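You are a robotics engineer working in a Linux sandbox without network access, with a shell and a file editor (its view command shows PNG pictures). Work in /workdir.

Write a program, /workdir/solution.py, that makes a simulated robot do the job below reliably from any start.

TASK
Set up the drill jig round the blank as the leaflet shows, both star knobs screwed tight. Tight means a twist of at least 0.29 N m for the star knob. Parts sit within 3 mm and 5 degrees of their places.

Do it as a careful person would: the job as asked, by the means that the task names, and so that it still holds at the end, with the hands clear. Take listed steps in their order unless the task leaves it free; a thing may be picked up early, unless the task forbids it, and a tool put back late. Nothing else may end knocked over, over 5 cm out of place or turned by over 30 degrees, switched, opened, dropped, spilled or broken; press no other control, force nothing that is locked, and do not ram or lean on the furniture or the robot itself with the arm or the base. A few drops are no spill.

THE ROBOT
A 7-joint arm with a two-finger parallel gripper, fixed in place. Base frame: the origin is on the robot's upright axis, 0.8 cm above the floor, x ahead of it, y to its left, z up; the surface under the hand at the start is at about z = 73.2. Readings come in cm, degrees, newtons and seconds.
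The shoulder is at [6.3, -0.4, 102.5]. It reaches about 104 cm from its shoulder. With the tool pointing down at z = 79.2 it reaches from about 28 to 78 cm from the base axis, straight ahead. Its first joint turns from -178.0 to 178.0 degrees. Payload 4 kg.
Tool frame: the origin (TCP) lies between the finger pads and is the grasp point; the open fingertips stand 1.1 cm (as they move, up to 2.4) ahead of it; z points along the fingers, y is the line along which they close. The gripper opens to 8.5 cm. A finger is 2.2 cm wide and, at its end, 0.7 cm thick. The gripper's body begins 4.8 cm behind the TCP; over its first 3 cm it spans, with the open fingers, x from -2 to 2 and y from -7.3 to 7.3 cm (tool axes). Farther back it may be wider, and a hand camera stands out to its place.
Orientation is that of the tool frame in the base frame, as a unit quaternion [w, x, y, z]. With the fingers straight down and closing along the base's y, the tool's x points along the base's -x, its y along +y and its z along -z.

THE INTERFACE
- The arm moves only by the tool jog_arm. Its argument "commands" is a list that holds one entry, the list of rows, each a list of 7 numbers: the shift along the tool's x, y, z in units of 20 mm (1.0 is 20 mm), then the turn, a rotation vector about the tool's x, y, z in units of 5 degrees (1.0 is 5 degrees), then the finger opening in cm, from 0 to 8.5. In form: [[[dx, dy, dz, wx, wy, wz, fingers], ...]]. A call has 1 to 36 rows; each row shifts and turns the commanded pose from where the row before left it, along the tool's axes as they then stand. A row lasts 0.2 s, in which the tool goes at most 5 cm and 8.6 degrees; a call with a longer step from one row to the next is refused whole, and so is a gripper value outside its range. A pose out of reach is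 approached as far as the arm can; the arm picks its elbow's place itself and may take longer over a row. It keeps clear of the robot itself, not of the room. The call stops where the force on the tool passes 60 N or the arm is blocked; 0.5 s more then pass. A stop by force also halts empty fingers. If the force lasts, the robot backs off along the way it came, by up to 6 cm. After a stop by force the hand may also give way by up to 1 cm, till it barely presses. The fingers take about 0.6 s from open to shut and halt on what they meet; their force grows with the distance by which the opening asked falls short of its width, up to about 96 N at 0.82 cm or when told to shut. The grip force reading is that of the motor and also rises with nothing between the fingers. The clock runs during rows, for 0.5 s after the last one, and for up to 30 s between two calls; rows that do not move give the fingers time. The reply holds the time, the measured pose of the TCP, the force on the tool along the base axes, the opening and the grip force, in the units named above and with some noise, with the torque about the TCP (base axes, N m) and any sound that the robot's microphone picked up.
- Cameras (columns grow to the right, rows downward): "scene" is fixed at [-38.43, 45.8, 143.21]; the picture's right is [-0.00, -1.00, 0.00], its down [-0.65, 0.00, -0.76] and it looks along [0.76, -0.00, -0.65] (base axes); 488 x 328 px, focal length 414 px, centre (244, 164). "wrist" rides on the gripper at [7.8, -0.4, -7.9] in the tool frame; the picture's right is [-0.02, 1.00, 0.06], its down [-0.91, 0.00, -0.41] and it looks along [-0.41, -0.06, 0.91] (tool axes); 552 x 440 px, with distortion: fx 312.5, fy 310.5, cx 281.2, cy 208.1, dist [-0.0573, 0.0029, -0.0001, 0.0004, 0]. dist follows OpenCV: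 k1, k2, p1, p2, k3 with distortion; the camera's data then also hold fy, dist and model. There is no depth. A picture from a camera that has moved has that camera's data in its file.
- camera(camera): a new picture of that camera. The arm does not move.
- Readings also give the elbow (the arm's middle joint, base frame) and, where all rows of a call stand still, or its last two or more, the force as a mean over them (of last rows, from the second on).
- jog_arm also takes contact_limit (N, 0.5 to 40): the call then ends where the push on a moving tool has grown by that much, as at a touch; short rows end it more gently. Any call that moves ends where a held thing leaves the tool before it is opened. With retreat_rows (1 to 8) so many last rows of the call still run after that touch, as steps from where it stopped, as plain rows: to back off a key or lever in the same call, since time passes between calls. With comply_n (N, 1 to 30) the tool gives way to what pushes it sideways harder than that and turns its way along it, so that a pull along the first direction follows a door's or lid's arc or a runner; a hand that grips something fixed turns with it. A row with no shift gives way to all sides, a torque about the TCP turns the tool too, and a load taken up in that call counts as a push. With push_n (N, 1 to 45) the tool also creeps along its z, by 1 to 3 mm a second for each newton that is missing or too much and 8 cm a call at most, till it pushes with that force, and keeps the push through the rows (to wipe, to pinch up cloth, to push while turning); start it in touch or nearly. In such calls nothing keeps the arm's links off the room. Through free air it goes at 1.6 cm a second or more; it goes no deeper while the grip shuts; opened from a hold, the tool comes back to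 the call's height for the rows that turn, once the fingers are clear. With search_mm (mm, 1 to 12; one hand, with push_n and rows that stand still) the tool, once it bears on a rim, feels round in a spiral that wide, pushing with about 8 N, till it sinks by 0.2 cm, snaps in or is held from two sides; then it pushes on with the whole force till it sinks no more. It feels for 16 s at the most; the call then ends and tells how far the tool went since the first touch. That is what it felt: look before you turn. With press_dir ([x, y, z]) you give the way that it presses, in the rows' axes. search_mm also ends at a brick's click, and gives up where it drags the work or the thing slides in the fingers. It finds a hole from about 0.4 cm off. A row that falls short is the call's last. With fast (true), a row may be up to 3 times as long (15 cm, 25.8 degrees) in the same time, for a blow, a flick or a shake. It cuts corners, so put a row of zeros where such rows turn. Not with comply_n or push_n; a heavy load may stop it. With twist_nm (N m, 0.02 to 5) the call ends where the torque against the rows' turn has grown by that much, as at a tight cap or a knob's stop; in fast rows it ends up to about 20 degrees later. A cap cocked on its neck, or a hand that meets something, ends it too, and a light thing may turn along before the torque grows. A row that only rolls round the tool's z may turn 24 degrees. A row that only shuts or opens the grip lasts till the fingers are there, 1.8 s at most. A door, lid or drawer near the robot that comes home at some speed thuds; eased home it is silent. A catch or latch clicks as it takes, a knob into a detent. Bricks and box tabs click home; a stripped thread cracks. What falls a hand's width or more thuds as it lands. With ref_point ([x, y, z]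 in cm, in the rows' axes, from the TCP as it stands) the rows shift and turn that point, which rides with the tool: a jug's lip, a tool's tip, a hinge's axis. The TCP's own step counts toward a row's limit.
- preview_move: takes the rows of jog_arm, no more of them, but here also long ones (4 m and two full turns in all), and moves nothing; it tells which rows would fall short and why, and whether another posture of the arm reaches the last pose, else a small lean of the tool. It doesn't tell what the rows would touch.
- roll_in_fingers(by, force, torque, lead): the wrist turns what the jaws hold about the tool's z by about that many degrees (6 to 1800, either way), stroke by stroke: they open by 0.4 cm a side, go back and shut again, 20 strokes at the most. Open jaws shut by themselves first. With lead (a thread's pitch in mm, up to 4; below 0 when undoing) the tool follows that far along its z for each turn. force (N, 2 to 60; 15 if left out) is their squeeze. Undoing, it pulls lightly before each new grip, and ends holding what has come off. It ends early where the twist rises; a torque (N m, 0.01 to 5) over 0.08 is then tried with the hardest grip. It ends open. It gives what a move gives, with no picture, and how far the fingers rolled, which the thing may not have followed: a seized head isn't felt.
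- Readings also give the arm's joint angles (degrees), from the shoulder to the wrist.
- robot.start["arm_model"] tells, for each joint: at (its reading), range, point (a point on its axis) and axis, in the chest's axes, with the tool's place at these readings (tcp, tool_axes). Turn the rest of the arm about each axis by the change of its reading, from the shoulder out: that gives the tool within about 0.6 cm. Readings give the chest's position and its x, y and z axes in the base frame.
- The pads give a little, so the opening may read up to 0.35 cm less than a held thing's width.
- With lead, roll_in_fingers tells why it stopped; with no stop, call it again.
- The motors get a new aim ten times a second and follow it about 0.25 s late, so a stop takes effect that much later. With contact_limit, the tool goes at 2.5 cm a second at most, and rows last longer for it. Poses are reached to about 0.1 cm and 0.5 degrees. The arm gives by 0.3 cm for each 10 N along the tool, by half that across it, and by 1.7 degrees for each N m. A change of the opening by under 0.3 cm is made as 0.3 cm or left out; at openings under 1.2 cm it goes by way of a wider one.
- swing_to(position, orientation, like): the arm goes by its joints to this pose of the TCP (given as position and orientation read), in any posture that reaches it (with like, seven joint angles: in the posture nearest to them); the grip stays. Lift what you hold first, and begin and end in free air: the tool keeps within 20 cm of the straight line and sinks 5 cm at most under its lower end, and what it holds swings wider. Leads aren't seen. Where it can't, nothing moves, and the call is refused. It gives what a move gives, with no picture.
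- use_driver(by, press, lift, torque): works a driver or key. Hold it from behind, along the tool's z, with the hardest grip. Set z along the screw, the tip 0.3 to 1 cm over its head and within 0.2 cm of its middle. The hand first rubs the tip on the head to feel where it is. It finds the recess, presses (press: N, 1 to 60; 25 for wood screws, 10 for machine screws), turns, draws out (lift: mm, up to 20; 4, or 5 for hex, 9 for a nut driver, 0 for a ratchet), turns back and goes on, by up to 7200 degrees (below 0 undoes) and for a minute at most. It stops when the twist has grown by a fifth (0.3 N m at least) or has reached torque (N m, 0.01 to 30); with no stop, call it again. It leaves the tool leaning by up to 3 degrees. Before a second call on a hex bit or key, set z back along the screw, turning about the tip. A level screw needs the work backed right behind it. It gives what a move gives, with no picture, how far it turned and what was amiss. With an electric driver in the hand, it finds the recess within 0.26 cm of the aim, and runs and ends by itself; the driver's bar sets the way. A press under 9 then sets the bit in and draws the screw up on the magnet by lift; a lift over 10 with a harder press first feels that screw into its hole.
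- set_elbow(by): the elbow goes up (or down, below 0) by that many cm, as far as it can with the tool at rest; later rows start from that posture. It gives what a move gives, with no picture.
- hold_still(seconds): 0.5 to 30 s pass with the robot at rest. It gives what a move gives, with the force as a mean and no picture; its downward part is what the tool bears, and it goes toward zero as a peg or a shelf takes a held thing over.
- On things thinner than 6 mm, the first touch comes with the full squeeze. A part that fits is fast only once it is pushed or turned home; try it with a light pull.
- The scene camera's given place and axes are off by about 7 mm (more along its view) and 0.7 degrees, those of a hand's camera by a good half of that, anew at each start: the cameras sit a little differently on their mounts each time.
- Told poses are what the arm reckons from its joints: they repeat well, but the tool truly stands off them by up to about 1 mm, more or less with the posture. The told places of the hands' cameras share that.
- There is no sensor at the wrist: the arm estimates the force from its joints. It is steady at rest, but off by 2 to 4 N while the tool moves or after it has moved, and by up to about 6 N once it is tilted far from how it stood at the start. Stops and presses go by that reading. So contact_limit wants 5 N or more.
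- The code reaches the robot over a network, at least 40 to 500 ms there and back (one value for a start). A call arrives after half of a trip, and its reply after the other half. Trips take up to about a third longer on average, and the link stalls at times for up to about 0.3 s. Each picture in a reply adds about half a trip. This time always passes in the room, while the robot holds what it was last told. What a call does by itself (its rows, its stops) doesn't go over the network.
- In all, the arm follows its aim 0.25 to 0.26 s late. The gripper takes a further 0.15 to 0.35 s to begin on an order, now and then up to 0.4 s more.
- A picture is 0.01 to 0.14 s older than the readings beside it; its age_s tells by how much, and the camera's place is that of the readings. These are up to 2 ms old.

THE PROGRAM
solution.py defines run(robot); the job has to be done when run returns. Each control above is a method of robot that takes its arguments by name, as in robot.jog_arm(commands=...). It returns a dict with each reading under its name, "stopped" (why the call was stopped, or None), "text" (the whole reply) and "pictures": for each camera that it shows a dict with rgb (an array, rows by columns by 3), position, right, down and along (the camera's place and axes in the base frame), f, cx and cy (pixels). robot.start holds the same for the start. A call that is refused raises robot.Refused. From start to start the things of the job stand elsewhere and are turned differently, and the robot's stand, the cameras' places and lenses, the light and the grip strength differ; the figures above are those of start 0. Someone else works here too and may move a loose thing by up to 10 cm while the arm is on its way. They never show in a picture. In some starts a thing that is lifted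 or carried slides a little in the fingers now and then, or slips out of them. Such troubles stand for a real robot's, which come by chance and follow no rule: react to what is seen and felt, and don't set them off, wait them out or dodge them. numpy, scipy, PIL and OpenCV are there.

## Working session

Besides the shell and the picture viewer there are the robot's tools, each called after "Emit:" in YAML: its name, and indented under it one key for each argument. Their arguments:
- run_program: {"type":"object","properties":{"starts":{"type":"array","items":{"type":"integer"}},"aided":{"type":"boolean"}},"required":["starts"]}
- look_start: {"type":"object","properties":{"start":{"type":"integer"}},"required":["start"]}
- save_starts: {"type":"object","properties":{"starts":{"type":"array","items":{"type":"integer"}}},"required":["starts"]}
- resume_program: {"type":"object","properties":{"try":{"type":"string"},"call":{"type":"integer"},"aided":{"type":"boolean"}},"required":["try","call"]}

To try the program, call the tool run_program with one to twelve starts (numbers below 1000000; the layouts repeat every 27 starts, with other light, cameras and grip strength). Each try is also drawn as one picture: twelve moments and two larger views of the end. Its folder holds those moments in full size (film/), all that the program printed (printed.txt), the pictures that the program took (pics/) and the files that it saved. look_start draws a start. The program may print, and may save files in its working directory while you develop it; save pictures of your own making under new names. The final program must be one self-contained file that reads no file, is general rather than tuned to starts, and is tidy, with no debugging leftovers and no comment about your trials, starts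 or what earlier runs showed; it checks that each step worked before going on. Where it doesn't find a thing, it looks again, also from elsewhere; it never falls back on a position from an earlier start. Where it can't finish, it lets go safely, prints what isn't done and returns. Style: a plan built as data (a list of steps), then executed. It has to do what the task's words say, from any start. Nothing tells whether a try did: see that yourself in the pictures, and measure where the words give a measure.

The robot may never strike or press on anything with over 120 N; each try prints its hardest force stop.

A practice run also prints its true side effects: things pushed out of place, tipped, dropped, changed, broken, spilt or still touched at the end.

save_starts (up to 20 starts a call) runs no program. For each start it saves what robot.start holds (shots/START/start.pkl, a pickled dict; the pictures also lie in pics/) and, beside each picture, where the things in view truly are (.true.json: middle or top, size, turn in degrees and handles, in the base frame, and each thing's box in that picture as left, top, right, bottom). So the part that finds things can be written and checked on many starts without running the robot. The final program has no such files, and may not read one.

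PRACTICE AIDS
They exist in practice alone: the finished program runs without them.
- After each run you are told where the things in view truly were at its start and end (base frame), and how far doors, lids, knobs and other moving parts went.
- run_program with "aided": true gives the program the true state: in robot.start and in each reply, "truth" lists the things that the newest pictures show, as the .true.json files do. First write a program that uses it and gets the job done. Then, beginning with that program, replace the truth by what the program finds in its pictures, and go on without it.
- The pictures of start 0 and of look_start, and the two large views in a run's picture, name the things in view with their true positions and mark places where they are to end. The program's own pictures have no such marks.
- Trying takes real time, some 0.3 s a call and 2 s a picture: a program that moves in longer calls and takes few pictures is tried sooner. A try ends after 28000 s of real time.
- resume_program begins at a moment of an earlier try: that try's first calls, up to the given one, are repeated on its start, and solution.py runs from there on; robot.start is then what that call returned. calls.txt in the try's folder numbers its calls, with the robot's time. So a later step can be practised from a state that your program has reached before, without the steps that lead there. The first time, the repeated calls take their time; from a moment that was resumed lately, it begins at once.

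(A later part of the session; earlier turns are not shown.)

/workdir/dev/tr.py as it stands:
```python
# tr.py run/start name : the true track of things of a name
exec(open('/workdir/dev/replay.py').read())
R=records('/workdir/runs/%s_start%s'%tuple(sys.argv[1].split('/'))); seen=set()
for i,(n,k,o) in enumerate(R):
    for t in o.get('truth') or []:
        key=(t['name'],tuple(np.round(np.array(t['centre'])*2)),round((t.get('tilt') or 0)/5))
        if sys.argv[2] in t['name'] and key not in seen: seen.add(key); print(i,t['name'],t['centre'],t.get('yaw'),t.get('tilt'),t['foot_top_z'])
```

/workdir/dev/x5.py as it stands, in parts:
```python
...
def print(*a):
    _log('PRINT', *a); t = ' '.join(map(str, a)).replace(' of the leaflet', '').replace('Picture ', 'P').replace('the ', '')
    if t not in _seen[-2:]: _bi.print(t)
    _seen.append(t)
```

```bash
cd /workdir; grep -n 'PRINT\|^attempt #[5-7]\|inspect\|refind <[sb][pu][as]\|close_on <[sb][pu][as]\|set_down\|see_held.*spacer' runs/021_start163/log.txt | cut -c1-250 | head -48
```

```text
232:attempt #5:spacer
237:  refind <spacer [22.07 59.14 74.79] y45.0 t0.0 m0.91> view => None 
238:PRINT Picture 5 of the leaflet: the spacer is not where it was.
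263:  inspect <spacer [19.27 60.46 74.82] y0.0 t1.1 m0.90> => <spacer [19.3  60.44 74.79] y-0.0 t0.0 m0.91> TRUE spacer err [-0.   -0.06 -0.11] tilt 0 yaw -154.0
276:attempt #5:spacer
280:  refind <spacer [22.43 63.77 74.79] y45.0 t0.0 m0.86> view => <spacer [22.44 63.76 74.79] y45.0 t0.0 m0.90> TRUE spacer err [-0.06 -0.04 -0.11] tilt 0 yaw 45.0
284:  close_on <spacer [22.44 63.76 74.79] y45.0 t0.0 m0.90> => None <spacer [-0.05 -0.    3.88] y23.9 t179.7 m0.90>
289:  see_held view => None <spacer [-0.13  0.    3.88] y23.9 t179.7 m0.76><spacer [51.3  36.61 83.48] y-45.9 t0.2 m0.76>TRUE spacer err [-0.1   0.01 -0.12] tilt 0 yaw -46.0
299:attempt #6:spacer
303:  refind <spacer [19.3  60.44 74.79] y-0.0 t0.0 m0.91> view => <spacer [19.26 60.39 74.79] y0.0 t0.0 m0.93> TRUE spacer err [-0.04 -0.11 -0.11] tilt 0 yaw -154.0
307:  close_on <spacer [19.26 60.39 74.79] y0.0 t0.0 m0.93> => None <spacer [ 0.02 -0.    3.95] y78.3 t179.9 m0.93>
311:  see_held view => None <spacer [ 0.02 -0.    3.95] y78.3 t179.9 m0.93><spacer [35.18 47.31 83.67] y61.5 t0.2 m0.93>TRUE spacer err [ 0.08 -0.09  1.07] tilt 0 yaw -97.0
326:  see_held view => None <spacer [0.61 0.01 3.95] y78.3 t179.9 m0.37><spacer [34.85 47.78 83.63] y61.9 t0.3 m0.37>TRUE spacer err [-0.46  0.27  1.03] tilt 0 yaw -96.0
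342:  see_held view => None <spacer [0.57 0.01 3.95] y78.3 t179.9 m0.41><spacer [35.15 47.49 83.76] y-94.3 t0.1 m0.41>TRUE spacer err [ 0.35 -0.22  1.06] tilt 0 yaw 108.0
360:  see_held view => None <spacer [0.99 0.01 3.95] y78.3 t179.9 m0.43><spacer [35.9  47.18 83.73] y-94.2 t0.4 m0.43>TRUE spacer err [ 0.79 -0.32  1.03] tilt 1 yaw 108.0
380:  see_held view => None <spacer [0.99 0.02 3.95] y78.3 t179.9 m0.43><spacer [35.2  47.2  83.74] y-93.8 t0.4 m0.43>TRUE spacer err [ 0.79 -0.3   1.04] tilt 0 yaw 108.0
399:PRINT Picture 5 of the leaflet: the spacer does not go in.
401:set_down
430:  inspect <spacer [53.74 27.74 74.9 ] y0.0 t1.1 m0.92> => <spacer [53.7  27.76 74.79] y154.3 t0.0 m0.88> TRUE spacer err [ 0.   -0.04 -0.11] tilt 0 yaw 153.0
442:attempt #6:spacer
447:  refind <spacer [53.7  27.76 74.79] y154.3 t0.0 m0.88> view => <spacer [53.67 27.74 74.79] y0.0 t0.0 m0.84> TRUE spacer err [-0.03 -0.06 -0.11] tilt 0 yaw 153.0
451:  close_on <spacer [53.67 27.74 74.79] y0.0 t0.0 m0.84> => None <spacer [ 0.03 -0.    3.93] y28.1 t180.0 m0.84>
456:  see_held view => None <spacer [ 0.03 -0.    3.93] y28.1 t180.0 m0.84><spacer [35.09 47.24 83.74] y110.4 t0.1 m0.84>TRUE spacer err [-0.41  0.35  1.44] tilt 24 yaw -102.0
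474:  see_held view => None <spacer [ 0.03 -0.    3.93] y28.1 t180.0 m0.84><spacer [35.21 47.92 83.59] y109.0 t0.5 m0.84>TRUE spacer err [-0.61  0.51  1.39] tilt 38 yaw -108.0
492:  see_held view => None <spacer [ 0.03 -0.    3.93] y28.1 t180.0 m0.84><spacer [35.21 47.92 83.53] y108.9 t0.4 m0.84>TRUE spacer err [-0.59  0.53  1.33] tilt 39 yaw -108.0
515:  see_held view => None <spacer [ 0.03 -0.    3.93] y28.1 t180.0 m0.84><spacer [35.18 47.83 83.58] y108.8 t0.2 m0.84>TRUE spacer err [-0.92  0.83  0.48] tilt 73 yaw -123.0
534:  see_held view => None <spacer [ 0.03 -0.    3.93] y28.1 t180.0 m0.84><spacer [35.23 47.88 83.55] y108.8 t0.2 m0.84>TRUE spacer err [-0.87  0.78  0.55] tilt 72 yaw -123.0
552:PRINT Picture 5 of the leaflet: the spacer does not go in.
554:set_down
583:  inspect <spacer [21.5  56.69 75.94] y81.7 t87.6 m0.78> => <spacer [21.5  56.71 75.97] y72.7 t89.2 m0.80> TRUE spacer err [-0.04 -0.02  1.57] tilt 90 yaw 166.0
595:attempt #6:spacer
600:  refind <spacer [21.5  56.71 75.97] y72.7 t89.2 m0.80> view => <spacer [21.5  56.71 75.97] y72.7 t89.2 m0.80> TRUE spacer err [-0.04 -0.02  1.57] tilt 90 yaw 166.0
604:  close_on <spacer [21.5  56.71 75.97] y72.7 t89.2 m0.80> => None <spacer [-2.3   0.    1.65] y-9.1 t92.2 m0.80>
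605:set_down
618:  inspect <spacer [52.65 28.38 75.97] y18.0 t90.0 m0.80> => <spacer [52.59 28.63 75.97] y-70.1 t88.8 m0.65> TRUE spacer err [-0.1   0.    1.57] tilt 90 yaw 18.0
623:  refind <spacer [52.59 28.63 75.97] y-70.1 t88.8 m0.65> view => <spacer [52.59 28.63 75.97] y-70.1 t88.8 m0.65> TRUE spacer err [-0.1   0.    1.57] tilt 90 yaw 18.0
627:  close_on <spacer [52.59 28.63 75.97] y-70.1 t88.8 m0.65> => None <spacer [1.06 0.   3.26] y179.6 t136.1 m0.65>
628:set_down
636:  refind <spacer [53.15 25.44 74.79] y132.0 t0.0 m0.65> view => <spacer [53.21 25.43 74.79] y0.0 t0.0 m0.84> TRUE spacer err [-0.09 -0.07 -0.11] tilt 0 yaw -104.0
640:  close_on <spacer [53.21 25.43 74.79] y0.0 t0.0 m0.84> => None <spacer [-0.04  0.    3.96] y29.9 t179.9 m0.84>
644:  see_held view => None <spacer [-0.17 -0.    3.96] y29.9 t179.9 m0.73><spacer [35.18 47.69 83.44] y109.2 t0.3 m0.73>TRUE spacer err [ 0.07 -0.1  -0.16] tilt 1 yaw 5.0
654:attempt #7:bush plate
658:  refind <bush plate [36.55 30.42 75.99] y138.5 t0.0 m0.99> view => <bush plate [36.53 30.42 75.99] y138.5 t0.0 m0.94> TRUE bush plate err [-0.07  0.02 -0.11] tilt 0 yaw -41.0
662:  close_on <bush plate [36.53 30.42 75.99] y138.5 t0.0 m0.94> => None <bush plate [-0.02 -0.    2.46] y-180.0 t179.9 m0.94>
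665:PRINT Picture 6 of the leaflet: the bush plate left the fingers.
693:  inspect <bush plate [37.94 35.75 75.41] y140.5 t15.1 m0.98> => <bush plate [37.92 35.78 75.38] y140.5 t15.3 m0.96> TRUE bush plate err [-0.09 -0.01  0.48] tilt 16 yaw -39.0
704:attempt #7:bush plate
708:  refind <bush plate [37.92 35.78 75.38] y140.5 t15.3 m0.96> view => <bush plate [37.92 35.78 75.38] y140.5 t15.3 m0.96> TRUE bush plate err [-0.09 -0.01  0.48] tilt 16 yaw -39.0
```

View /workdir/runs/021_start163/film.png

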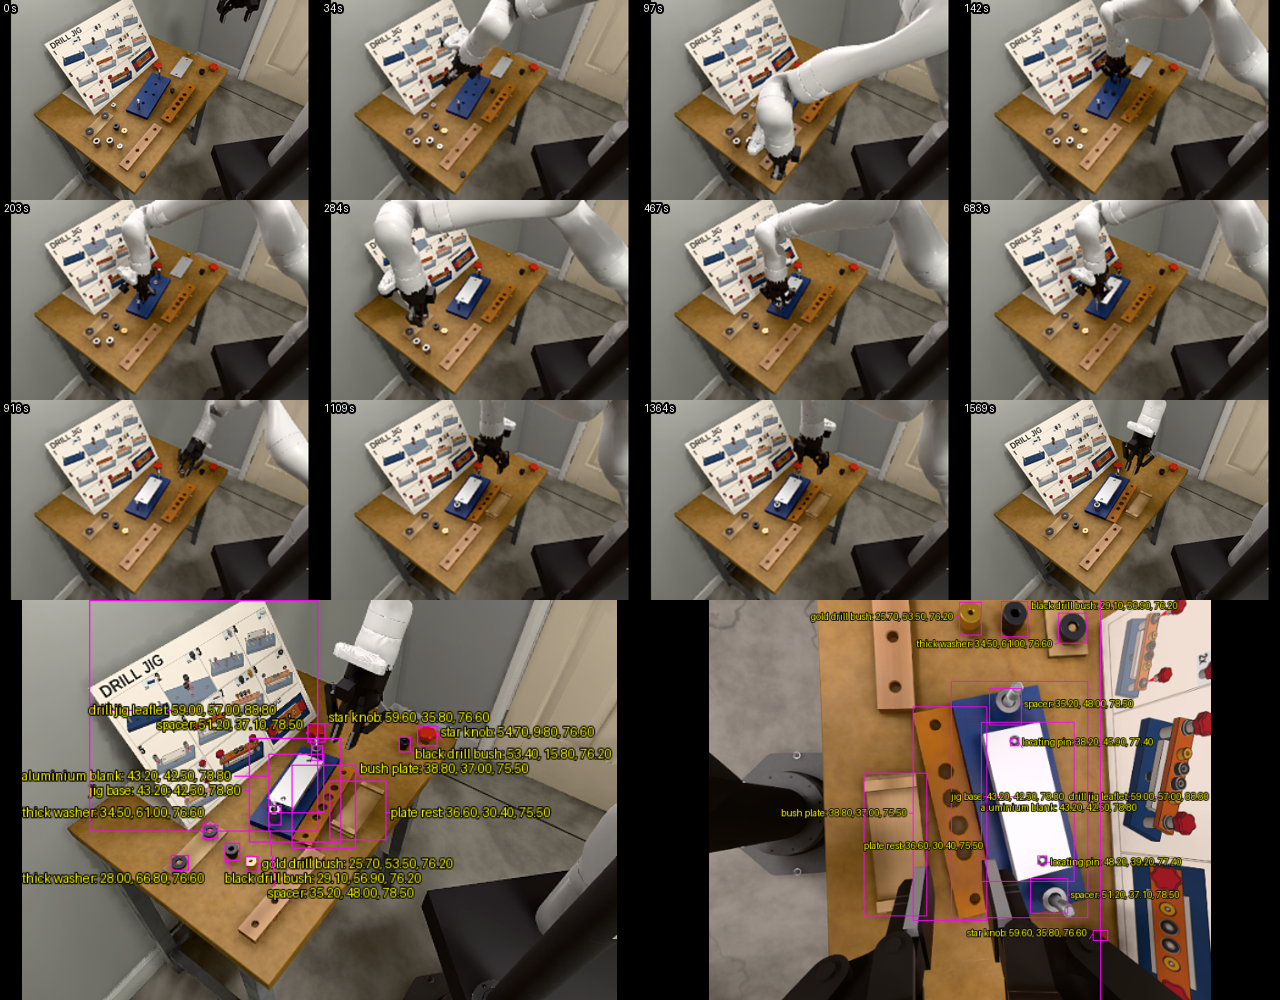

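```bash
cd /workdir && cat > dev/t57.py <<'E'
import re,glob,numpy as np,sys
n=0;runs=0
for f in sorted(glob.glob('runs/%s_*/log.txt'%sys.argv[1])):
    L=open(f).read().split('\n'); first=False; runs+=1; ez=0
    for i,l in enumerate(L):
        if l.startswith('insert'): first=True; step=l
        m=re.search(r'refind .*err \[([^\]]*)\]',l)
        if m: ez=float(m[1].split()[2])
        m=re.search(r'see_held.* m(\S+)>TRUE (.*) err \[([^\]]*)\] tilt (\S+)',l)
        if m and first:
            first=False; n+=1; e=np.array(m[3].split(),float)
            if abs(e[2]-ez)>.35 or float(m[4])>6 or np.hypot(*e[:2])>.35: print(f[5:-8],i+1,step[7:],'m',m[1],e,'dz %.2f'%(e[2]-ez),'tilt',m[4])
        if 'left the fingers' in l: print('     SLIP',f[5:-8],l[32:])
print(n,runs)
E
python3 dev/t57.py '0[12][13-9]' | grep -v '^011' | cut -c1-130; sed -n 307,330p runs/021_start163/log.txt | cut -c1-170
```

```text
     SLIP 011_start1 ingers
     SLIP 011_start17 s
     SLIP 011_start7 ingers
     SLIP 011_start7 
013_start11 435 #15:star knob m 0.61 [-0.11 -0.18  2.46] dz 9.18 tilt 0
013_start13 388 #14:star knob m 0.61 [-0.09 -0.06  2.48] dz 4.33 tilt 0
013_start14 387 #14:star knob m 0.62 [ 0.11 -0.08  2.37] dz 3.07 tilt 0
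013_start16 449 #14:star knob m 0.58 [-0.03 -0.1   2.44] dz 4.34 tilt 0
013_start18 375 #14:star knob m 0.53 [-0.17 -0.32  2.59] dz 2.69 tilt 0
     SLIP 013_start22 the locating pin left the fingers.
     SLIP 013_start22 the black bush left the fingers.
013_start22 659 #15:star knob m 0.60 [0.03 0.03 2.47] dz 8.61 tilt 0
     SLIP 013_start23 the rest button left the fingers.
013_start24 421 #15:star knob m 0.70 [0.06 0.03 2.51] dz 4.22 tilt 0
013_start26 405 #15:star knob m 0.49 [ 0.01 -0.05  2.41] dz 4.10 tilt 0
     SLIP 013_start4 the rest button left the fingers.
013_start4 420 #4:blank m 1.00 [ 0.   -0.04 -0.02] dz -0.42 tilt 0
     SLIP 013_start4 the black bush left the fingers.
013_start4 760 #14:star knob m 0.55 [-0.01 -0.14  2.47] dz 4.32 tilt 0
013_start5 430 #15:star knob m 0.51 [-0.12 -0.05  2.43] dz 8.77 tilt 0
     SLIP 014_start0 the locating pin left the fingers.
     SLIP 014_start0 the spacer left the fingers.
     SLIP 014_start1 the spacer left the fingers.
     SLIP 014_start1 the spacer left the fingers.
     SLIP 014_start1 the black bush left the fingers.
     SLIP 014_start1 the black bush left the fingers.
     SLIP 014_start1 the washer left the fingers.
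014_start1 773 #15:star knob m 0.62 [-0.03 -0.03  2.71] dz 2.69 tilt 0
014_start14 249 #4:blank m 0.95 [ 0.01 -0.01  0.04] dz -0.37 tilt 0
     SLIP 014_start14 the black bush left the fingers.
014_start14 530 #14:star knob m 0.60 [ 0.04 -0.1   2.3 ] dz 2.99 tilt 0
014_start18 384 #14:star knob m 0.49 [-0.21 -0.26  2.53] dz 2.61 tilt 0
014_start18 481 #14:star knob m 0.48 [-0.05 -0.1   2.58] dz 2.50 tilt 0
014_start18 569 #14:star knob m 0.51 [-0.15 -0.06  2.51] dz 4.59 tilt 0
     SLIP 014_start2 the locating pin left the fingers.
014_start2 253 #3:locating pin m 0.49 [ 0.02 -0.04 -0.08] dz -1.20 tilt 179
     SLIP 014_start2 the spacer left the fingers.
     SLIP 014_start2 the spacer left the fingers.
     SLIP 014_start2 the gold bush left the fingers.
014_start22 334 #3:locating pin m 0.52 [ 0.07 -0.07  0.1 ] dz 0.03 tilt 179
014_start22 448 #4:blank m 0.92 [0.04 0.01 0.03] dz -0.59 tilt 0
014_start22 527 #4:blank m 0.90 [0.01 0.04 0.04] dz -0.60 tilt 0
014_start22 606 #4:blank m 0.92 [0.05 0.04 0.1 ] dz -0.52 tilt 0
     SLIP 014_start3 the locating pin left the fingers.
     SLIP 014_start6 the locating pin left the fingers.
     SLIP 014_start7 the rest button left the fingers.
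     SLIP 014_start7 the rest button left the fingers.
     SLIP 014_start7 the spacer left the fingers.
014_start7 409 #6:spacer m 0.74 [-0.02 -0.02 -0.02] dz 0.02 tilt 180
     SLIP 014_start7 the star knob left the fingers.
014_start7 686 #14:star knob m 0.62 [-0.14 -0.03  2.42] dz 4.26 tilt 0
     SLIP 014_start8 the spacer left the fingers.
     SLIP 014_start8 the washer left the fingers.
014_start8 625 #13:washer m 0.75 [ 0.01 -0.08  0.04] dz 0.06 tilt 179
     SLIP 014_start8 the star knob left the fingers.
014_start8 724 #15:star knob m 0.54 [-0.1   0.02  2.63] dz 9.35 tilt 180
016_start14 534 #14:star knob m 0.62 [0.   0.01 2.46] dz 3.18 tilt 0
016_start22 698 #15:star knob m 0.54 [ 0.08 -0.01  2.43] dz 8.56 tilt 0
     SLIP 016_start23 the rest button left the fingers.
016_start23 519 #7:bush plate m 0.95 [ 0.05 -0.03 -0.01] dz -0.72 tilt 1
016_start23 803 #14:star knob m 0.40 [-0.01 -0.1   2.46] dz 4.29 tilt 0
     SLIP 016_start27 the gold bush left the fingers.
016_start27 723 #15:star knob m 0.55 [-0.07 -0.03  2.34] dz 8.23 tilt 0
     SLIP 016_start28 the rest button left the fingers.
     SLIP 016_start28 the rest button left the fingers.
     SLIP 016_start28 the locating pin left the fingers.
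     SLIP 016_start28 the washer left the fingers.
016_start28 883 #15:star knob m 0.52 [0.03 0.02 2.65] dz 9.45 tilt 0
016_start29 583 #14:star knob m 0.57 [0.01 0.   2.67] dz 4.53 tilt 0
016_start29 646 #14:star knob m 0.55 [0.04 0.25 0.63] dz 0.38 tilt 14
016_start29 697 #14:star knob m 0.46 [0.1  0.19 0.71] dz 0.44 tilt 12
016_start29 834 #15:star knob m 0.38 [-0.19 -0.01  0.73] dz 0.49 tilt 11
016_start29 934 #15:star knob m 0.42 [0.13 0.06 0.52] dz 0.32 tilt 9
016_start29 1030 #15:star knob m 0.36 [ 0.13 -0.12  0.51] dz 0.31 tilt 9
016_start30 687 #15:star knob m 0.60 [0.17 0.06 2.46] dz 8.53 tilt 0
     SLIP 016_start33 the rest button left the fingers.
016_start33 701 #14:star knob m 0.55 [ 0.14 -0.2   2.51] dz 2.54 tilt 0
     SLIP 016_start4 the rest button left the fingers.
     SLIP 016_start4 the washer left the fingers.
016_start4 562 #14:star knob m 0.50 [-0.01 -0.28  2.54] dz 4.44 tilt 0
016_start41 714 #14:star knob m 0.59 [-0.06  0.04  2.38] dz 2.90 tilt 0
     SLIP 016_start8 the washer left the fingers.
     SLIP 016_start8 the washer left the fingers.
016_start8 695 #13:washer m 0.78 [-0.01 -0.09 -0.08] dz -0.31 tilt 180
     SLIP 016_start8 the star knob left the fingers.
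016_start8 787 #14:star knob m 0.46 [-0.3   0.85  1.59] dz 0.02 tilt 62
016_start8 941 #15:star knob m 0.58 [-0.27 -0.07  2.54] dz 9.27 tilt 180
     SLIP 017_start122 the gold bush left the fingers.
017_start122 631 #14:star knob m 0.81 [0.17 0.01 2.43] dz 3.07 tilt 0
     SLIP 017_start14 the spacer left the fingers.
     SLIP 017_start14 the black bush left the fingers.
017_start14 582 #14:star knob m 0.70 [ 0.05 -0.07  2.5 ] dz 3.15 tilt 0
017_start19 803 #15:star knob m 0.77 [-0.01 -0.13  2.44] dz 4.02 tilt 0
     SLIP 017_start21 the rest button left the fingers.
017_start21 367 #4:blank m 0.97 [-0.05  0.1   0.39] dz 0.42 tilt 3
017_start21 689 #14:star knob m 0.69 [-0.06  0.15  2.58] dz 4.31 tilt 0
017_start29 650 #14:star knob m 0.72 [-0.04 -0.02  2.52] dz 4.34 tilt 0
     SLIP 017_start32 the locating pin left the fingers.
     SLIP 017_start32 the blank left the fingers.
     SLIP 017_start32 the black bush left the fingers.
     SLIP 017_start32 the washer left the fingers.
017_start32 911 #15:star knob m 0.64 [ 0.05 -0.07  2.4 ] dz 8.78 tilt 0
017_start33 641 #14:star knob m 0.59 [-0.06 -0.21  2.54] dz 2.57 tilt 0
017_start41 517 #14:star knob m 0.66 [ 0.09 -0.25  2.31] dz 3.02 tilt 0
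017_start95 793 #14:star knob m 0.61 [ 0.24 -0.16  2.25] dz 4.17 tilt 0
018_start100 493 #15:star knob m 0.69 [-0.04 -0.14  2.37] dz 4.09 tilt 0
     SLIP 018_start101 the bush plate left the fingers.
018_start101 543 #15:star knob m 0.63 [-0.14  0.02  2.31] dz 8.43 tilt 0
018_start102 425 #14:star knob m 0.74 [0.03 0.09 2.47] dz 4.28 tilt 0
018_start103 468 #15:star knob m 0.66 [-0.03 -0.09  2.35] dz 8.56 tilt 0
     SLIP 018_start104 the black bush left the fingers.
018_start105 490 #14:star knob m 0.56 [0.05 0.01 2.35] dz 4.12 tilt 0
018_start106 509 #15:star knob m 0.55 [ 0.2  -0.04  2.29] dz 8.40 tilt 0
018_start107 500 #15:star knob m 0.58 [ 0.06 -0.21  2.43] dz 4.14 tilt 0
018_start108 538 #15:star knob m 0.76 [-0.21 -0.07  2.44] dz 8.27 tilt 0
     SLIP 018_start109 the locating pin left the fingers.
     SLIP 018_start109 the locating pin left the fingers.
018_start109 657 #15:star knob m 0.53 [-0.16 -0.07  2.66] dz 9.47 tilt 0
018_start110 440 #14:star knob m 0.70 [ 0.25 -0.06  2.4 ] dz 4.33 tilt 0
018_start149 529 #14:star knob m 0.58 [-0.07  0.01  2.29] dz 2.98 tilt 0
019_start106 657 #15:star knob m 0.54 [ 0.   -0.15  2.48] dz 8.64 tilt 0
     SLIP 019_start108 the washer left the fingers.
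019_start111 281 #4:blank m 0.96 [-0.02 -0.01  0.08] dz -0.60 tilt 0
019_start111 562 #14:star knob m 0.52 [-0.14  0.21  0.76] dz 0.58 tilt 14
019_start111 654 #15:star knob m 0.73 [0.09 0.04 2.29] dz 8.42 tilt 0
019_start112 272 #4:blank m 0.89 [ 0.07 -0.03  0.17] dz -0.87 tilt 2
019_start112 518 #14:star knob m 0.65 [ 0.05 -0.09  2.45] dz 4.38 tilt 0
019_start113 745 #15:star knob m 0.67 [0.06 0.06 2.52] dz 8.92 tilt 0
019_start114 547 #14:star knob m 0.69 [ 0.02 -0.07  2.58] dz 4.36 tilt 0
019_start115 543 #14:star knob m 0.73 [0.02 0.06 2.45] dz 4.26 tilt 0
019_start116 1026 #15:star knob m 0.70 [-0.15  0.    2.36] dz 9.20 tilt 0
     SLIP 019_start117 the bush plate left the fingers.
     SLIP 019_start117 the bush plate left the fingers.
     SLIP 019_start117 the washer left the fingers.
019_start117 717 #12:washer m 0.73 [-0.04  0.06  0.02] dz 0.01 tilt 179
019_start117 815 #15:star knob m 0.74 [-0.14  0.07  2.52] dz 8.61 tilt 0
019_start120 521 #14:star knob m 0.59 [ 0.03 -0.22  2.37] dz 2.45 tilt 0
     SLIP 019_start122 the locating pin left the fingers.
019_start122 689 #14:star knob m 0.79 [0.14 0.06 2.42] dz 3.06 tilt 0
021_start118 534 #15:star knob m 0.72 [-0.12 -0.    2.53] dz 8.69 tilt 0
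     SLIP 021_start122 s
     SLIP 021_start122 sher left the fingers) H H H H H H H
021_start150 496 #15:star knob m 0.64 [-0.2  -0.04  2.52] dz 9.20 tilt 0
021_start158 485 #15:star knob m 0.75 [-0.11  0.13  2.5 ] dz 9.02 tilt 0
     SLIP 021_start160 the rest button left the fingers.
021_start160 594 #15:star knob m 0.59 [0.14 0.11 2.47] dz 8.43 tilt 0
021_start163 311 #6:spacer m 0.93 [ 0.08 -0.09  1.07] dz 1.18 tilt 0
021_start163 456 #6:spacer m 0.84 [-0.41  0.35  1.44] dz 1.55 tilt 24
     SLIP 021_start163 the bush plate left the fingers.
1143 101
  close_on <spacer [19.26 60.39 74.79] y0.0 t0.0 m0.93> => None <spacer [ 0.02 -0.    3.95] y78.3 t179.9 m0.93>
insert #6:spacer
    214 t395 jog_ n22 g0.0  -> <[35.2  47.3  87.62] [139.76   0.11   0.04]> F[-0.  2. -1.] M[-0.38 -0.08  0.17] op2.31/68    J[ 50  43 -15  77  12  62  73]
    215 pic 45
  see_held view => None <spacer [ 0.02 -0.    3.95] y78.3 t179.9 m0.93><spacer [35.18 47.31 83.67] y61.5 t0.2 m0.93>TRUE spacer err [ 0.08 -0.09  1.07] tilt 0 yaw -97.0
  track_jig view => <jig base [43.32 41.94 74.79] y145.9 t0.0 m1.00> TRUE jig base err [ 0.02 -0.06 -0.11] tilt 0 yaw -34.0
    216 t396 jog_ n1 g0.0  -> <[35.34 47.35 87.36] [139.76  -0.     0.  ]> F[ 1. -0. -1.] M[-0.31 -0.21  0.19] op2.31/68    J[ 50  43 -15  76  12  62  73]
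    217 t400 jog_ n15 g0.0 {'contact_limit': 8} -> <[35.33 47.34 85.42] [139.61   0.11   0.04]> F[-0. -1. -1.] M[-0.08 -0.29  0.18] op2.31/68    J[ 50  45 -15  78  12  59
    218 t406 jog_ n36 g0.0 {'contact_limit': 12} -> <[35.38 47.33 81.84] [139.61   0.07   0.15]> F[-1. -2.  0.] M[-0.09 -0.27  0.35] op2.31/68  as was asked; the commande
    219 t407 jog_ n2 g0.0  -> <[35.38 47.32 81.84] [139.61   0.04  -0.11]> F[-1. -2.  4.] M[-0.01 -0.28  0.35] op2.31/68    J[ 51  47 -13  80  12  54  73]
    220 t408 jog_ n2 g0.0  -> <[35.38 47.32 81.83] [139.61   0.08  -0.22]> F[-1. -3.  7.] M[ 0.01 -0.28  0.34] op2.31/68    J[ 51  47 -13  80  12  54  73]
    221 t409 jog_ n2 g0.0  -> <[35.4  47.32 81.83] [139.61   0.19  -0.18]> F[-2. -4. 11.] M[-0.04 -0.31  0.35] op2.31/68    J[ 51  47 -13  80  12  54  73]
    222 t410 jog_ n2 g0.0  -> <[35.4  47.33 81.83] [139.61   0.08  -0.22]> F[-1. -5. 16.] M[-0.06 -0.06  0.34] op2.31/67    J[ 51  47 -13  80  12  54  73]
    223 t411 jog_ n2 g0.0  -> <[35.4  47.33 81.83] [139.61   0.08  -0.22]> F[-0. -5. 17.] M[-0.11  0.11  0.18] op2.31/68    J[ 51  47 -13  80  12  54  73]
    224 t412 jog_ n2 g0.0  -> <[35.4  47.33 81.83] [139.65   0.12  -0.32]> F[-1. -4. 20.] M[-0.56 -0.09  0.08] op2.31/68    J[ 51  47 -13  80  12  54  73]
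    225 t413 jog_ n2 g0.0  -> <[35.35 47.32 81.84] [139.76   0.11   0.04]> F[ 1.  0. -1.] M[-0.19 -0.15 -0.11] op2.31/68    J[ 51  47 -13  80  12  54  73]
    226 t416 jog_ n10 g0.0  -> <[35.34 47.37 87.5 ] [139.76   0.25  -0.03]> F[-1.  2. -3.] M[-0.17 -0.16  0.1 ] op2.31/68    J[ 50  43 -14  76  11  62  74]
    227 t416 jog_ n1 g0.0  -> <[35.29 47.38 87.59] [140.23  -0.28  -0.22]> F[-1.  1. -1.] M[-0.05  0.02  0.11] op2.31/68    J[ 51  43 -14  77  11  62  74]
    228 pic 46
  see_held view => None <spacer [0.61 0.01 3.95] y78.3 t179.9 m0.37><spacer [34.85 47.78 83.63] y61.9 t0.3 m0.37>TRUE spacer err [-0.46  0.27  1.03] tilt 0 yaw -96.0
  track_jig view => <jig base [43.29 41.94 74.79] y145.9 t0.0 m1.00> TRUE jig base err [-0.01 -0.06 -0.11] tilt 0 yaw -34.0
    229 t418 jog_ n1 g0.0  -> <[35.53 47.14 87.59] [140.23   0.22  -0.28]> F[-4.  4.  2.] M[-0.11 -0.01  0.01] op2.31/68    J[ 50  43 -14  77  11  61  74]
    230 t421 jog_ n16 g0.0 {'contact_limit': 8} -> <[35.41 47.24 85.18] [140.38   0.22  -0.28]> F[-5.  5.  1.] M[-0.21  0.17  0.24] op2.31/68    J[ 50  45 -14  78  12  58
    231 t428 jog_ n36 g0.0 {'contact_limit': 12} -> <[35.43 47.25 81.83] [140.27   0.16  -0.43]> F[-3. -0. -0.] M[ 0.05 -0.49  0.03] op2.31/68  as was asked; the commande
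```

```bash
cd /workdir && sed -n '662,665p' runs/021_start163/log.txt | cut -c1-150; tail -n +704 runs/021_start163/log.txt | grep -A3 'refind' | grep -v '^--' | sed 's/.*view => //; s/J\[.*//; s/as was asked.*/STOP/' | cut -c1-150; python3 dev/tr.py 021/163 'plate rest' | tail -3; grep -B1 'refind <bush' runs/021_start163/log.txt | grep pic | awk '{printf "%s,",$1}'
```

```text
  close_on <bush plate [36.53 30.42 75.99] y138.5 t0.0 m0.94> => None <bush plate [-0.02 -0.    2.46] y-180.0 t179.9 m0.94>
insert #7:bush plate
    491 t967 jog_ n17 g0.0  -> <[35.87 36.86 82.37] [-38.9   -0.04   0.11]> F[-1.  0. -1.] M[ 0.14 -0.09 -0.05] op3.23/2 stopped in row 7: the held th
PRINT Picture 6 of the leaflet: the bush plate left the fingers.
<bush plate [37.92 35.78 75.38] y140.5 t15.3 m0.96> TRUE bush plate err [-0.09 -0.01  0.48] tilt 16 yaw -39.0
    520 t1048 jog_ n4 g5.0 {'contact_limit': 12} -> <[41.08 33.8  80.94] [133.44  23.05  12.95]> F[-2.  1.  1.] M[-0.3  -0.26  0.13] op5.04/0    
    521 t1050 jog_ n8 g5.0 {'contact_limit': 12} -> <[41.16 33.95 79.08] [134.33  23.42  11.75]> F[-2.  2.  2.] M[-0.23 -0.08  0.11] op5.04/0  STOP
PRINT Picture 6 of the leaflet: the fingers met something on their way to the bush plate.
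<bush plate [37.92 35.77 75.37] y140.5 t15.2 m0.96> TRUE bush plate err [-0.09 -0.02  0.47] tilt 16 yaw -39.0
    550 t1132 jog_ n4 g5.0 {'contact_limit': 12} -> <[41.1  33.77 80.85] [133.76  23.37  12.5 ]> F[-2.  1. -0.] M[-0.13 -0.17  0.29] op5.04/0    
    551 t1135 jog_ n8 g5.0 {'contact_limit': 12} -> <[41.12 33.73 79.05] [133.68  23.44  12.3 ]> F[-2.  0.  2.] M[-0.41 -0.04  0.24] op4.99/0  STOP
PRINT Picture 6 of the leaflet: the fingers met something on their way to the bush plate.
<bush plate [37.92 35.77 75.37] y140.6 t15.3 m0.95> TRUE bush plate err [-0.09 -0.02  0.47] tilt 16 yaw -39.0
    580 t1216 jog_ n4 g5.0 {'contact_limit': 12} -> <[41.03 33.82 80.91] [133.64  23.15  12.69]> F[-3.  0.  2.] M[-0.04 -0.22  0.11] op5.04/0    
    581 t1218 jog_ n8 g5.0 {'contact_limit': 12} -> <[41.3  34.05 79.08] [134.13  23.28  11.48]> F[-1. -1.  2.] M[ 0.04 -0.21  0.25] op5.04/0  STOP
PRINT Picture 6 of the leaflet: the fingers met something on their way to the bush plate.
<bush plate [37.91 35.78 75.36] y140.6 t15.3 m0.95> TRUE bush plate err [-0.1  -0.02  0.46] tilt 16 yaw -39.0
    610 t1302 jog_ n4 g5.0 {'contact_limit': 12} -> <[41.07 33.82 80.92] [134.35  23.06  12.34]> F[-0.  3.  2.] M[-0.44 -0.08  0.42] op5.04/0    
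    611 t1304 jog_ n8 g5.0 {'contact_limit': 12} -> <[41.06 33.62 78.68] [133.8   22.97  12.18]> F[-3.  0.  4.] M[-0.25 -0.27  0.2 ] op5.04/0  STOP
PRINT Picture 6 of the leaflet: the fingers met something on their way to the bush plate.
<bush plate [37.91 35.75 75.39] y140.2 t15.8 m0.95> TRUE bush plate err [-0.1  -0.04  0.49] tilt 16 yaw -40.0
    640 t1385 jog_ n4 g5.0 {'contact_limit': 12} -> <[41.08 33.73 80.94] [133.07  23.09  13.44]> F[-2.  1.  2.] M[-0.25 -0.24  0.18] op5.04/0    
    641 t1387 jog_ n8 g5.0 {'contact_limit': 12} -> <[41.07 33.71 78.78] [133.33  23.    12.44]> F[-3.  3.  3.] M[-0.49 -0.25  0.28] op5.04/0  STOP
PRINT Picture 6 of the leaflet: the fingers met something on their way to the bush plate.
<bush plate [38.05 35.92 74.79] y140.1 t0.0 m0.97> TRUE bush plate err [-0.05  0.02 -0.11] tilt 0 yaw -40.0
    670 t1472 jog_ n4 g5.6 {'contact_limit': 12} -> <[40.83 33.44 80.58] [139.78  23.93  -3.96]> F[-1.  4.  0.] M[-0.65 -0.15  0.29] op5.63/0    
    671 t1475 jog_ n8 g5.6 {'contact_limit': 12} -> <[40.84 33.46 78.13] [140.58  23.94  -4.24]> F[-0.  1.  2.] M[0.04 0.16 0.15] op5.63/0  STOP
PRINT Picture 6 of the leaflet: the fingers met something on their way to the bush plate.
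<bush plate [38.06 35.93 74.79] y140.1 t0.0 m0.98> TRUE bush plate err [-0.04  0.03 -0.11] tilt 0 yaw -40.0
    701 t1559 jog_ n4 g5.6 {'contact_limit': 12} -> <[40.74 33.46 80.61] [140.2   24.16  -4.34]> F[-2.  2.  1.] M[-0.14 -0.18  0.11] op5.63/0    
    702 t1562 jog_ n8 g5.6 {'contact_limit': 12} -> <[40.85 33.55 78.1 ] [140.42  23.9   -4.73]> F[-4.  0.  9.] M[ 0.24 -0.55  0.13] op5.68/2    
    703 t1564 jog_ n1 g0.0  -> <[40.93 33.26 78.4 ] [140.07  23.84  -4.8 ]> F[-4. -4. 18.] M[ 0.11 -0.45 -0.08] op1.36/68    
487,519,549,579,609,639,669,700,
```

```bash
cd /workdir && python3 dev/replay.py 3 021/163:487,519,700; grep -n 'PRINT\|^attempt #1[45]\|inspect\|start_thread\|wrench\|proud #1[45]\|^tighten' runs/021_start160/log.txt | tail -n +4 | cut -c1-170
```

```text
520:  start_thread => True 
522:tighten #14:star knob
542:  wrench => -0.12 
558:  wrench => -0.16 
576:  wrench => 0.68 
580:  proud #14:star knob => 0.02 TRUE star knob err [0.07 0.15 0.12] tilt 0 yaw -101.0
581:attempt #15:star knob
601:  start_thread => True 
603:tighten #15:star knob
629:  wrench => 0.14 
647:  wrench => 0.74 
651:PRINT Picture 9 of the leaflet: the star knob is not in its seat.
676:  inspect <star knob [46.99 51.1  80.49] y6.2 t1.2 m0.61> => <star knob [47.02 51.2  81.25] y11.1 t0.0 m0.85> TRUE thick washer err [0.02 0.1  0.65] tilt 0 yaw 0.0
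679:attempt #15:star knob
681:tighten #15:star knob
692:  wrench => 0.82 
695:PRINT Picture 9 of the leaflet: the jig is not where it was.
721:  inspect <star knob [48.1  51.61 81.37] y106.6 t3.7 m0.78> => <star knob [48.12 51.76 81.31] y-72.9 t0.0 m0.89> TRUE thick washer err [0.02 0.06 0.71] tilt 0 yaw -20
724:attempt #15:star knob
726:tighten #15:star knob
736:  wrench => 0.85 
740:PRINT Picture 9 of the leaflet: the star knob is not in its seat.
767:  inspect <star knob [49.9  53.39 81.09] y-15.2 t10.5 m0.68> => <star knob [50.1  52.79 81.13] y-134.3 t0.0 m0.79> TRUE thick washer err [0.2  0.09 0.53] tilt 0 yaw -
770:attempt #15:star knob
772:tighten #15:star knob
783:  wrench => 0.74 
787:  proud #15:star knob => -0.06 TRUE thick washer err [0.1  0.06 0.62] tilt 0 yaw -13.0
790:PRINT The jig is set up and both knobs are tight.
```

View /tmp/a.png

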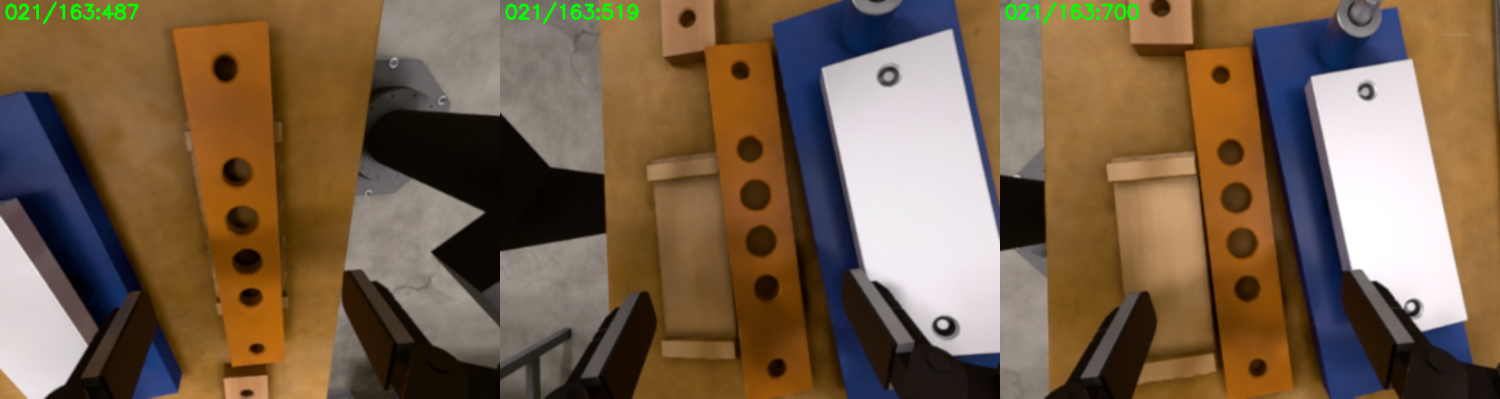

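```bash
cd /workdir && sed -n '604,607p;630,650p;682,694p' runs/021_start160/log.txt | sed "s/{'push_n': 30}/P/; s/J\[.*//; s/as was asked.*/STOP/; s/{'by.*5}//" | cut -c1-160; python3 dev/tr.py 021/160 'jig base' | tail -12; grep -n '60 N\|force' runs/021_start160/log.txt | grep -v roll | cut -c1-250
```

```text
    413 t942 jog_ n2 g4.9 {'contact_limit': 12} -> <[45.55 49.55 85.2 ] [-104.7     0.04   -0.32]> F[ 2.  3. -1.] M[-0.28  0.41  0.04] op4.92/0    
    414 t1005 roll n1 g0.0  -> <[45.51 49.77 85.13] [-125.33   -0.31    0.16]> F[ 2. -0. -0.] M[0.13 0.32 0.08] op5.47/0  740.0  
    415 t1006 jog_ n1 g5.5 {'contact_limit': 12} -> <[45.53 49.78 85.25] [-125.33   -0.31    0.16]> F[ 2. -0. -0.] M[0.15 0.41 0.07] op5.47/0    
    416 t1067 roll n1 g0.0  -> <[45.52 49.65 85.2 ] [-125.39   -0.88   -0.45]> F[-0.  1.  0.] M[0.07 0.11 0.12] op5.47/0  720.0  
    438 t1164 jog_ n4 g4.9 {'contact_limit': 12} -> <[45.65 49.63 85.16] [41.84  0.16  0.43]> F[3. 2. 0.] M[-0.34  0.64  0.11] op4.88/0    
    439 t1177 roll n1 g0.0  -> <[45.97 50.18 85.25] [44.66  0.58  0.51]> F[2. 1. 1.] M[ 0.15  0.35 -0.07] op5.52/0 the twist at the wrist rose to the torque ask
    440 t1179 jog_ n1 g0.0  -> <[46.07 50.21 85.28] [45.03  0.79  0.42]> F[ 9. -2.  1.] M[ 1.22  2.09 -0.09] op3.76/75    
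    441 t1181 jog_ n6 g0.0 P -> <[46.21 50.41 85.17] [45.01  1.67  1.04]> F[-8. -3. 30.] M[-1.   -1.56  1.06] op3.76/76    
    442 t1182 jog_ n3 g0.0 P -> <[46.16 50.51 85.09] [43.06  1.83  0.88]> F[-1. -6. 31.] M[ 1.2   2.2  -0.42] op3.76/76    
    443 t1183 jog_ n3 g0.0 P -> <[46.12 50.57 84.99] [40.84  1.85  1.02]> F[-7. -4. 31.] M[ 0.43 -0.21  1.03] op3.76/74    
    444 t1184 jog_ n3 g0.0 P -> <[46.06 50.63 84.94] [39.03  1.83  0.69]> F[-2. -8. 32.] M[ 1.1   1.8  -0.63] op3.72/73    
    445 t1186 jog_ n3 g0.0 P -> <[46.01 50.65 84.88] [36.96  2.28  0.69]> F[-1. -6. 32.] M[ 0.59  1.12 -0.82] op3.72/72    
    446 t1187 jog_ n3 g0.0 P -> <[46.   50.69 84.83] [35.15  1.87  0.97]> F[-6. -2. 29.] M[0.89 0.07 1.24] op3.72/72    
    447 t1188 jog_ n3 g0.0 P -> <[46.   50.71 84.77] [33.12  1.9   0.75]> F[-3. -5. 33.] M[ 0.06  1.16 -0.85] op3.72/72    
    448 t1189 jog_ n3 g0.0 P -> <[45.99 50.74 84.72] [31.2   1.95  1.  ]> F[-7. -1. 28.] M[ 0.45 -0.72  1.31] op3.72/72    
    449 t1190 jog_ n3 g0.0 P -> <[45.96 50.8  84.66] [29.53  1.82  1.06]> F[-5.  3. 27.] M[-1.88 -1.02  0.47] op3.72/72    
    450 t1192 jog_ n3 g0.0 P -> <[45.94 50.84 84.61] [27.42  1.8   1.09]> F[-6.  2. 29.] M[-1.63 -1.24  0.54] op3.72/71    
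    451 t1193 jog_ n3 g0.0 P -> <[45.93 50.86 84.59] [25.64  1.65  1.04]> F[-6. -4. 30.] M[2.13 0.59 0.64] op3.72/71    
    452 t1196 jog_ n1 g4.8  -> <[46.1  50.76 84.56] [25.76  1.48  0.84]> F[ 3.  1. -1.] M[0.05 0.5  0.16] op4.84/0    
    453 t1197 jog_ n3 g4.8  -> <[45.99 50.17 84.18] [24.85 -1.08 -0.11]> F[2. 0. 1.] M[0.05 0.5  0.07] op4.84/0    
    454 t1198 jog_ n4 g4.8  -> <[46.17 50.83 86.64] [25.41 -0.16 -0.2 ]> F[ 3. -1. -3.] M[0.27 0.61 0.06] op4.84/0    
  wrench => 0.74 
    455 t1199 jog_ n3 g4.8  -> <[46.12 50.84 90.57] [25.88 -0.05 -0.22]> F[ 2. -0.  0.] M[0.19 0.58 0.02] op4.84/0    
    456 pic 73
  track_jig view => <jig base [50.86 43.12 75.14] y135.1 t0.0 m0.64> TRUE jig base err [-2.34 -1.88  0.14] tilt 0 yaw -45.0
    481 t1276 jog_ n2 g5.1 {'contact_limit': 12} -> <[47.1  51.12 85.2 ] [51.18 -0.1  -0.21]> F[ 2. -0. -0.] M[ 0.21  0.44 -0.02] op5.12/0    
    482 t1289 roll n1 g0.0  -> <[47.85 51.44 85.39] [33.24  0.65  0.17]> F[1. 1. 0.] M[-0.03  0.41  0.11] op5.59/0 the twist at the wrist rose to the torque ask
    483 t1291 jog_ n1 g0.0  -> <[47.97 51.43 85.46] [33.46  0.94 -0.04]> F[ 6. -3.  4.] M[0.8  1.16 0.14] op3.76/76    
    484 t1293 jog_ n6 g0.0 P -> <[48.04 51.53 85.4 ] [33.71  1.66  0.34]> F[-3. -1. 26.] M[-2.24 -0.9   0.97] op3.76/76    
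    485 t1294 jog_ n3 g0.0 P -> <[48.   51.57 85.35] [31.93  2.16  0.46]> F[-1. -2. 26.] M[-2.25 -0.39  0.48] op3.76/76    
    486 t1295 jog_ n3 g0.0 P -> <[48.02 51.62 85.32] [30.26  2.01  0.41]> F[-3. -8. 24.] M[ 1.2  -0.02  1.51] op3.76/76    
    487 t1296 jog_ n3 g0.0 P -> <[47.96 51.71 85.29] [28.23  1.75  0.39]> F[-4. -4. 27.] M[-0.37 -0.48  1.3 ] op3.76/75    
    488 t1298 jog_ n1 g4.9  -> <[47.97 51.72 85.19] [28.37  1.86  0.36]> F[ 1.  1. -1.] M[-0.03  0.33  0.08] op4.88/0    
    489 t1299 jog_ n3 g4.9  -> <[47.86 51.4  85.02] [26.96 -0.86 -0.15]> F[ 1.  0. -1.] M[0.04 0.19 0.05] op4.88/0    
    490 t1300 jog_ n4 g4.9  -> <[48.04 51.78 87.15] [28.38 -0.06 -0.22]> F[ 3.  1. -0.] M[-0.06  0.5   0.13] op4.88/0    
  wrench => 0.82 
    491 t1302 jog_ n3 g4.9  -> <[48.   51.76 91.18] [28.38 -0.06 -0.22]> F[1. 1. 0.] M[-0.05  0.22  0.02] op4.88/0    
    492 pic 85
425 jig base [50.8, 42.8, 78.5] -53.0 0 [75.0, 82.0]
439 jig base [52.5, 44.3, 78.5] -48.0 0 [75.0, 82.0]
441 jig base [52.8, 44.8, 78.5] -47.0 0 [75.0, 82.0]
482 jig base [52.0, 43.6, 78.5] -63.0 0 [75.0, 82.0]
484 jig base [52.3, 43.8, 78.5] -62.0 0 [75.0, 82.0]
485 jig base [52.2, 43.8, 78.5] -63.0 0 [75.0, 82.0]
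519 jig base [52.9, 44.3, 78.5] -65.0 0 [75.0, 82.0]
521 jig base [53.6, 44.7, 78.5] -63.0 0 [75.0, 82.0]
522 jig base [53.6, 44.8, 78.5] -63.0 0 [75.0, 82.0]
524 jig base [54.0, 45.1, 78.5] -62.0 0 [75.0, 82.0]
556 jig base [54.9, 45.6, 78.5] -60.0 0 [75.0, 82.0]
562 jig base [55.1, 45.9, 78.5] -58.0 0 [75.0, 82.0]
274:    198 t332 jog_ n2 g1.1  -> <[46.26 46.91 80.4 ] [-44.05  -0.39   0.96]> F[ 0. -6.  5.] M[0.52 0.6  0.02] op1.12/1 at 60 N (the readings are from after the stop); the commanded pose is now the measured one   J[ 65  57  35  67 -32  64 -73]
```

```bash
cd /workdir && for s in 108 117 122; do echo == $s; grep -B5 'PRINT [tg]' runs/021_start$s/log.txt | grep -v 'close_on\|^--\|pic\|refind' | sed "s/{'contact_limit': 12}//; s/J\[.*//; s/M\[[^]]*\]//" | cut -c1-120; python3 dev/tr.py 021/$s washer | awk '{gsub(/[][,]/,""); if (NR>3 && (($4-x)^2+($5-y)^2>6)) print "   jump", $1, $4-x, $5-y; x=$4;y=$5}' | tail -n 5; done; cat runs/01[6-9]*/log.txt runs/021*/log.txt | awk '/^attempt/{s=$2} /track_jig/{match($0,/ m[01]\.[0-9]+/); m=substr($0,RSTART+2,4); n[s]++; if(m<.8)a[s]++; if(m<.65)b[s]++} END{for(k in n) printf "%s %d/%d/%d; ",k,n[k],a[k],b[k]}'
```

```text
== 108
    162 t286 jog_ n4 g3.9  -> <[51.27 27.77 78.68] [84.32  0.25 -0.07]> F[-0.  1. -1.]  op3.92/0    
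    163 t288 jog_ n8 g3.9  -> <[51.52 27.69 75.84] [83.68 -0.33  0.14]> F[-0.  1.  1.]  op3.92/0    
    164 t290 jog_ n1 g0.0  -> <[51.59 27.73 76.09] [83.68 -0.08 -0.09]> F[-1.  1.  3.]  op0.00/86    
PRINT the fingers missed the washer
   jump 36 -3.9 -5.4
== 117
    95 t163 jog_ n8 g4.0  -> <[52.82 39.4  77.28] [41.84  0.04  0.11]> F[ 2. -1. -0.]  op4.00/0    
    96 t164 jog_ n1 g2.4  -> <[52.86 39.42 77.56] [42.3   0.3   0.13]> F[ 3. -2.  1.]  op2.41/0    
    97 t165 jog_ n2 g2.4  -> <[52.87 39.42 79.36] [42.31  0.15  0.07]> F[ 2.  0. -2.]  op2.41/0    
    98 t166 jog_ n2 g2.4  -> <[52.79 39.38 78.51] [42.31  0.15  0.07]> F[ 1.  0. -1.]  op2.41/0    
PRINT gone
    146 t272 jog_ n8 g4.0  -> <[52.88 39.54 77.21] [38.03 -0.25  0.33]> F[ 2. -1.  0.]  op4.00/0    
    147 t274 jog_ n1 g2.4  -> <[52.88 39.54 77.22] [38.03 -0.25  0.33]> F[ 2. -1.  0.]  op2.41/0    
    148 t275 jog_ n2 g2.4  -> <[52.9  39.53 79.25] [38.03 -0.14  0.29]> F[-1.  1. -3.]  op2.41/0    
    149 t276 jog_ n2 g2.4  -> <[52.85 39.56 78.25] [38.03 -0.25  0.33]> F[ 1.  0. -1.]  op2.41/0    
PRINT gone
    246 t451 jog_ n4 g4.0  -> <[53.32 48.67 80.12] [44.52  0.04  0.11]> F[0. 0. 1.]  op4.08/0    
    247 t453 jog_ n8 g4.0  -> <[53.3  48.69 77.25] [44.67 -0.09 -0.21]> F[2. 1. 2.]  op4.08/0    
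    248 t455 jog_ n1 g0.0  -> <[53.37 48.75 77.42] [44.77  0.06 -0.15]> F[-0.  1. -2.]  op0.00/41 stopped in row 1: the 
PRINT the fingers missed the washer
   jump 145 0.2 4.5
   jump 146 0.1 4.9
   jump 248 2.3 -1.5
== 122
    143 t241 jog_ n4 g4.0  -> <[46.08 49.33 79.57] [59.85 -0.35  0.07]> F[-0.  1.  2.]  op3.97/0    
    144 t244 jog_ n8 g4.0  -> <[46.08 49.29 76.62] [59.75  0.45 -0.13]> F[0. 1. 1.]  op3.97/0    
    145 t245 jog_ n1 g0.0  -> <[46.08 49.27 76.65] [59.85  0.03 -0.41]> F[-0.  2.  1.]  op2.67/95    
    146 t246 jog_ n2 g0.0  -> <[46.06 49.4  76.96] [59.85  0.03 -0.41]> F[0. 1. 2.]  op0.00/76 stopped in row 1: the hel
PRINT the washer left the fingers
#14:star 107/2/0; #9:gold 102/0/0; #12:washer 100/0/0; #8:gold 102/0/0; #1:rest 106/7/0; #0:rest 106/17/0; #11:black 100/0/0; #7:bush 102/0/0; #3:locating 52/0/0; #6:spacer 114/0/0; #5:spacer 104/0/0; #2:locating 53/0/0; #10:black 102/0/0; #15:star 110/4/2; #4:blank 104/0/0; #13:washer 94/0/0; 
```

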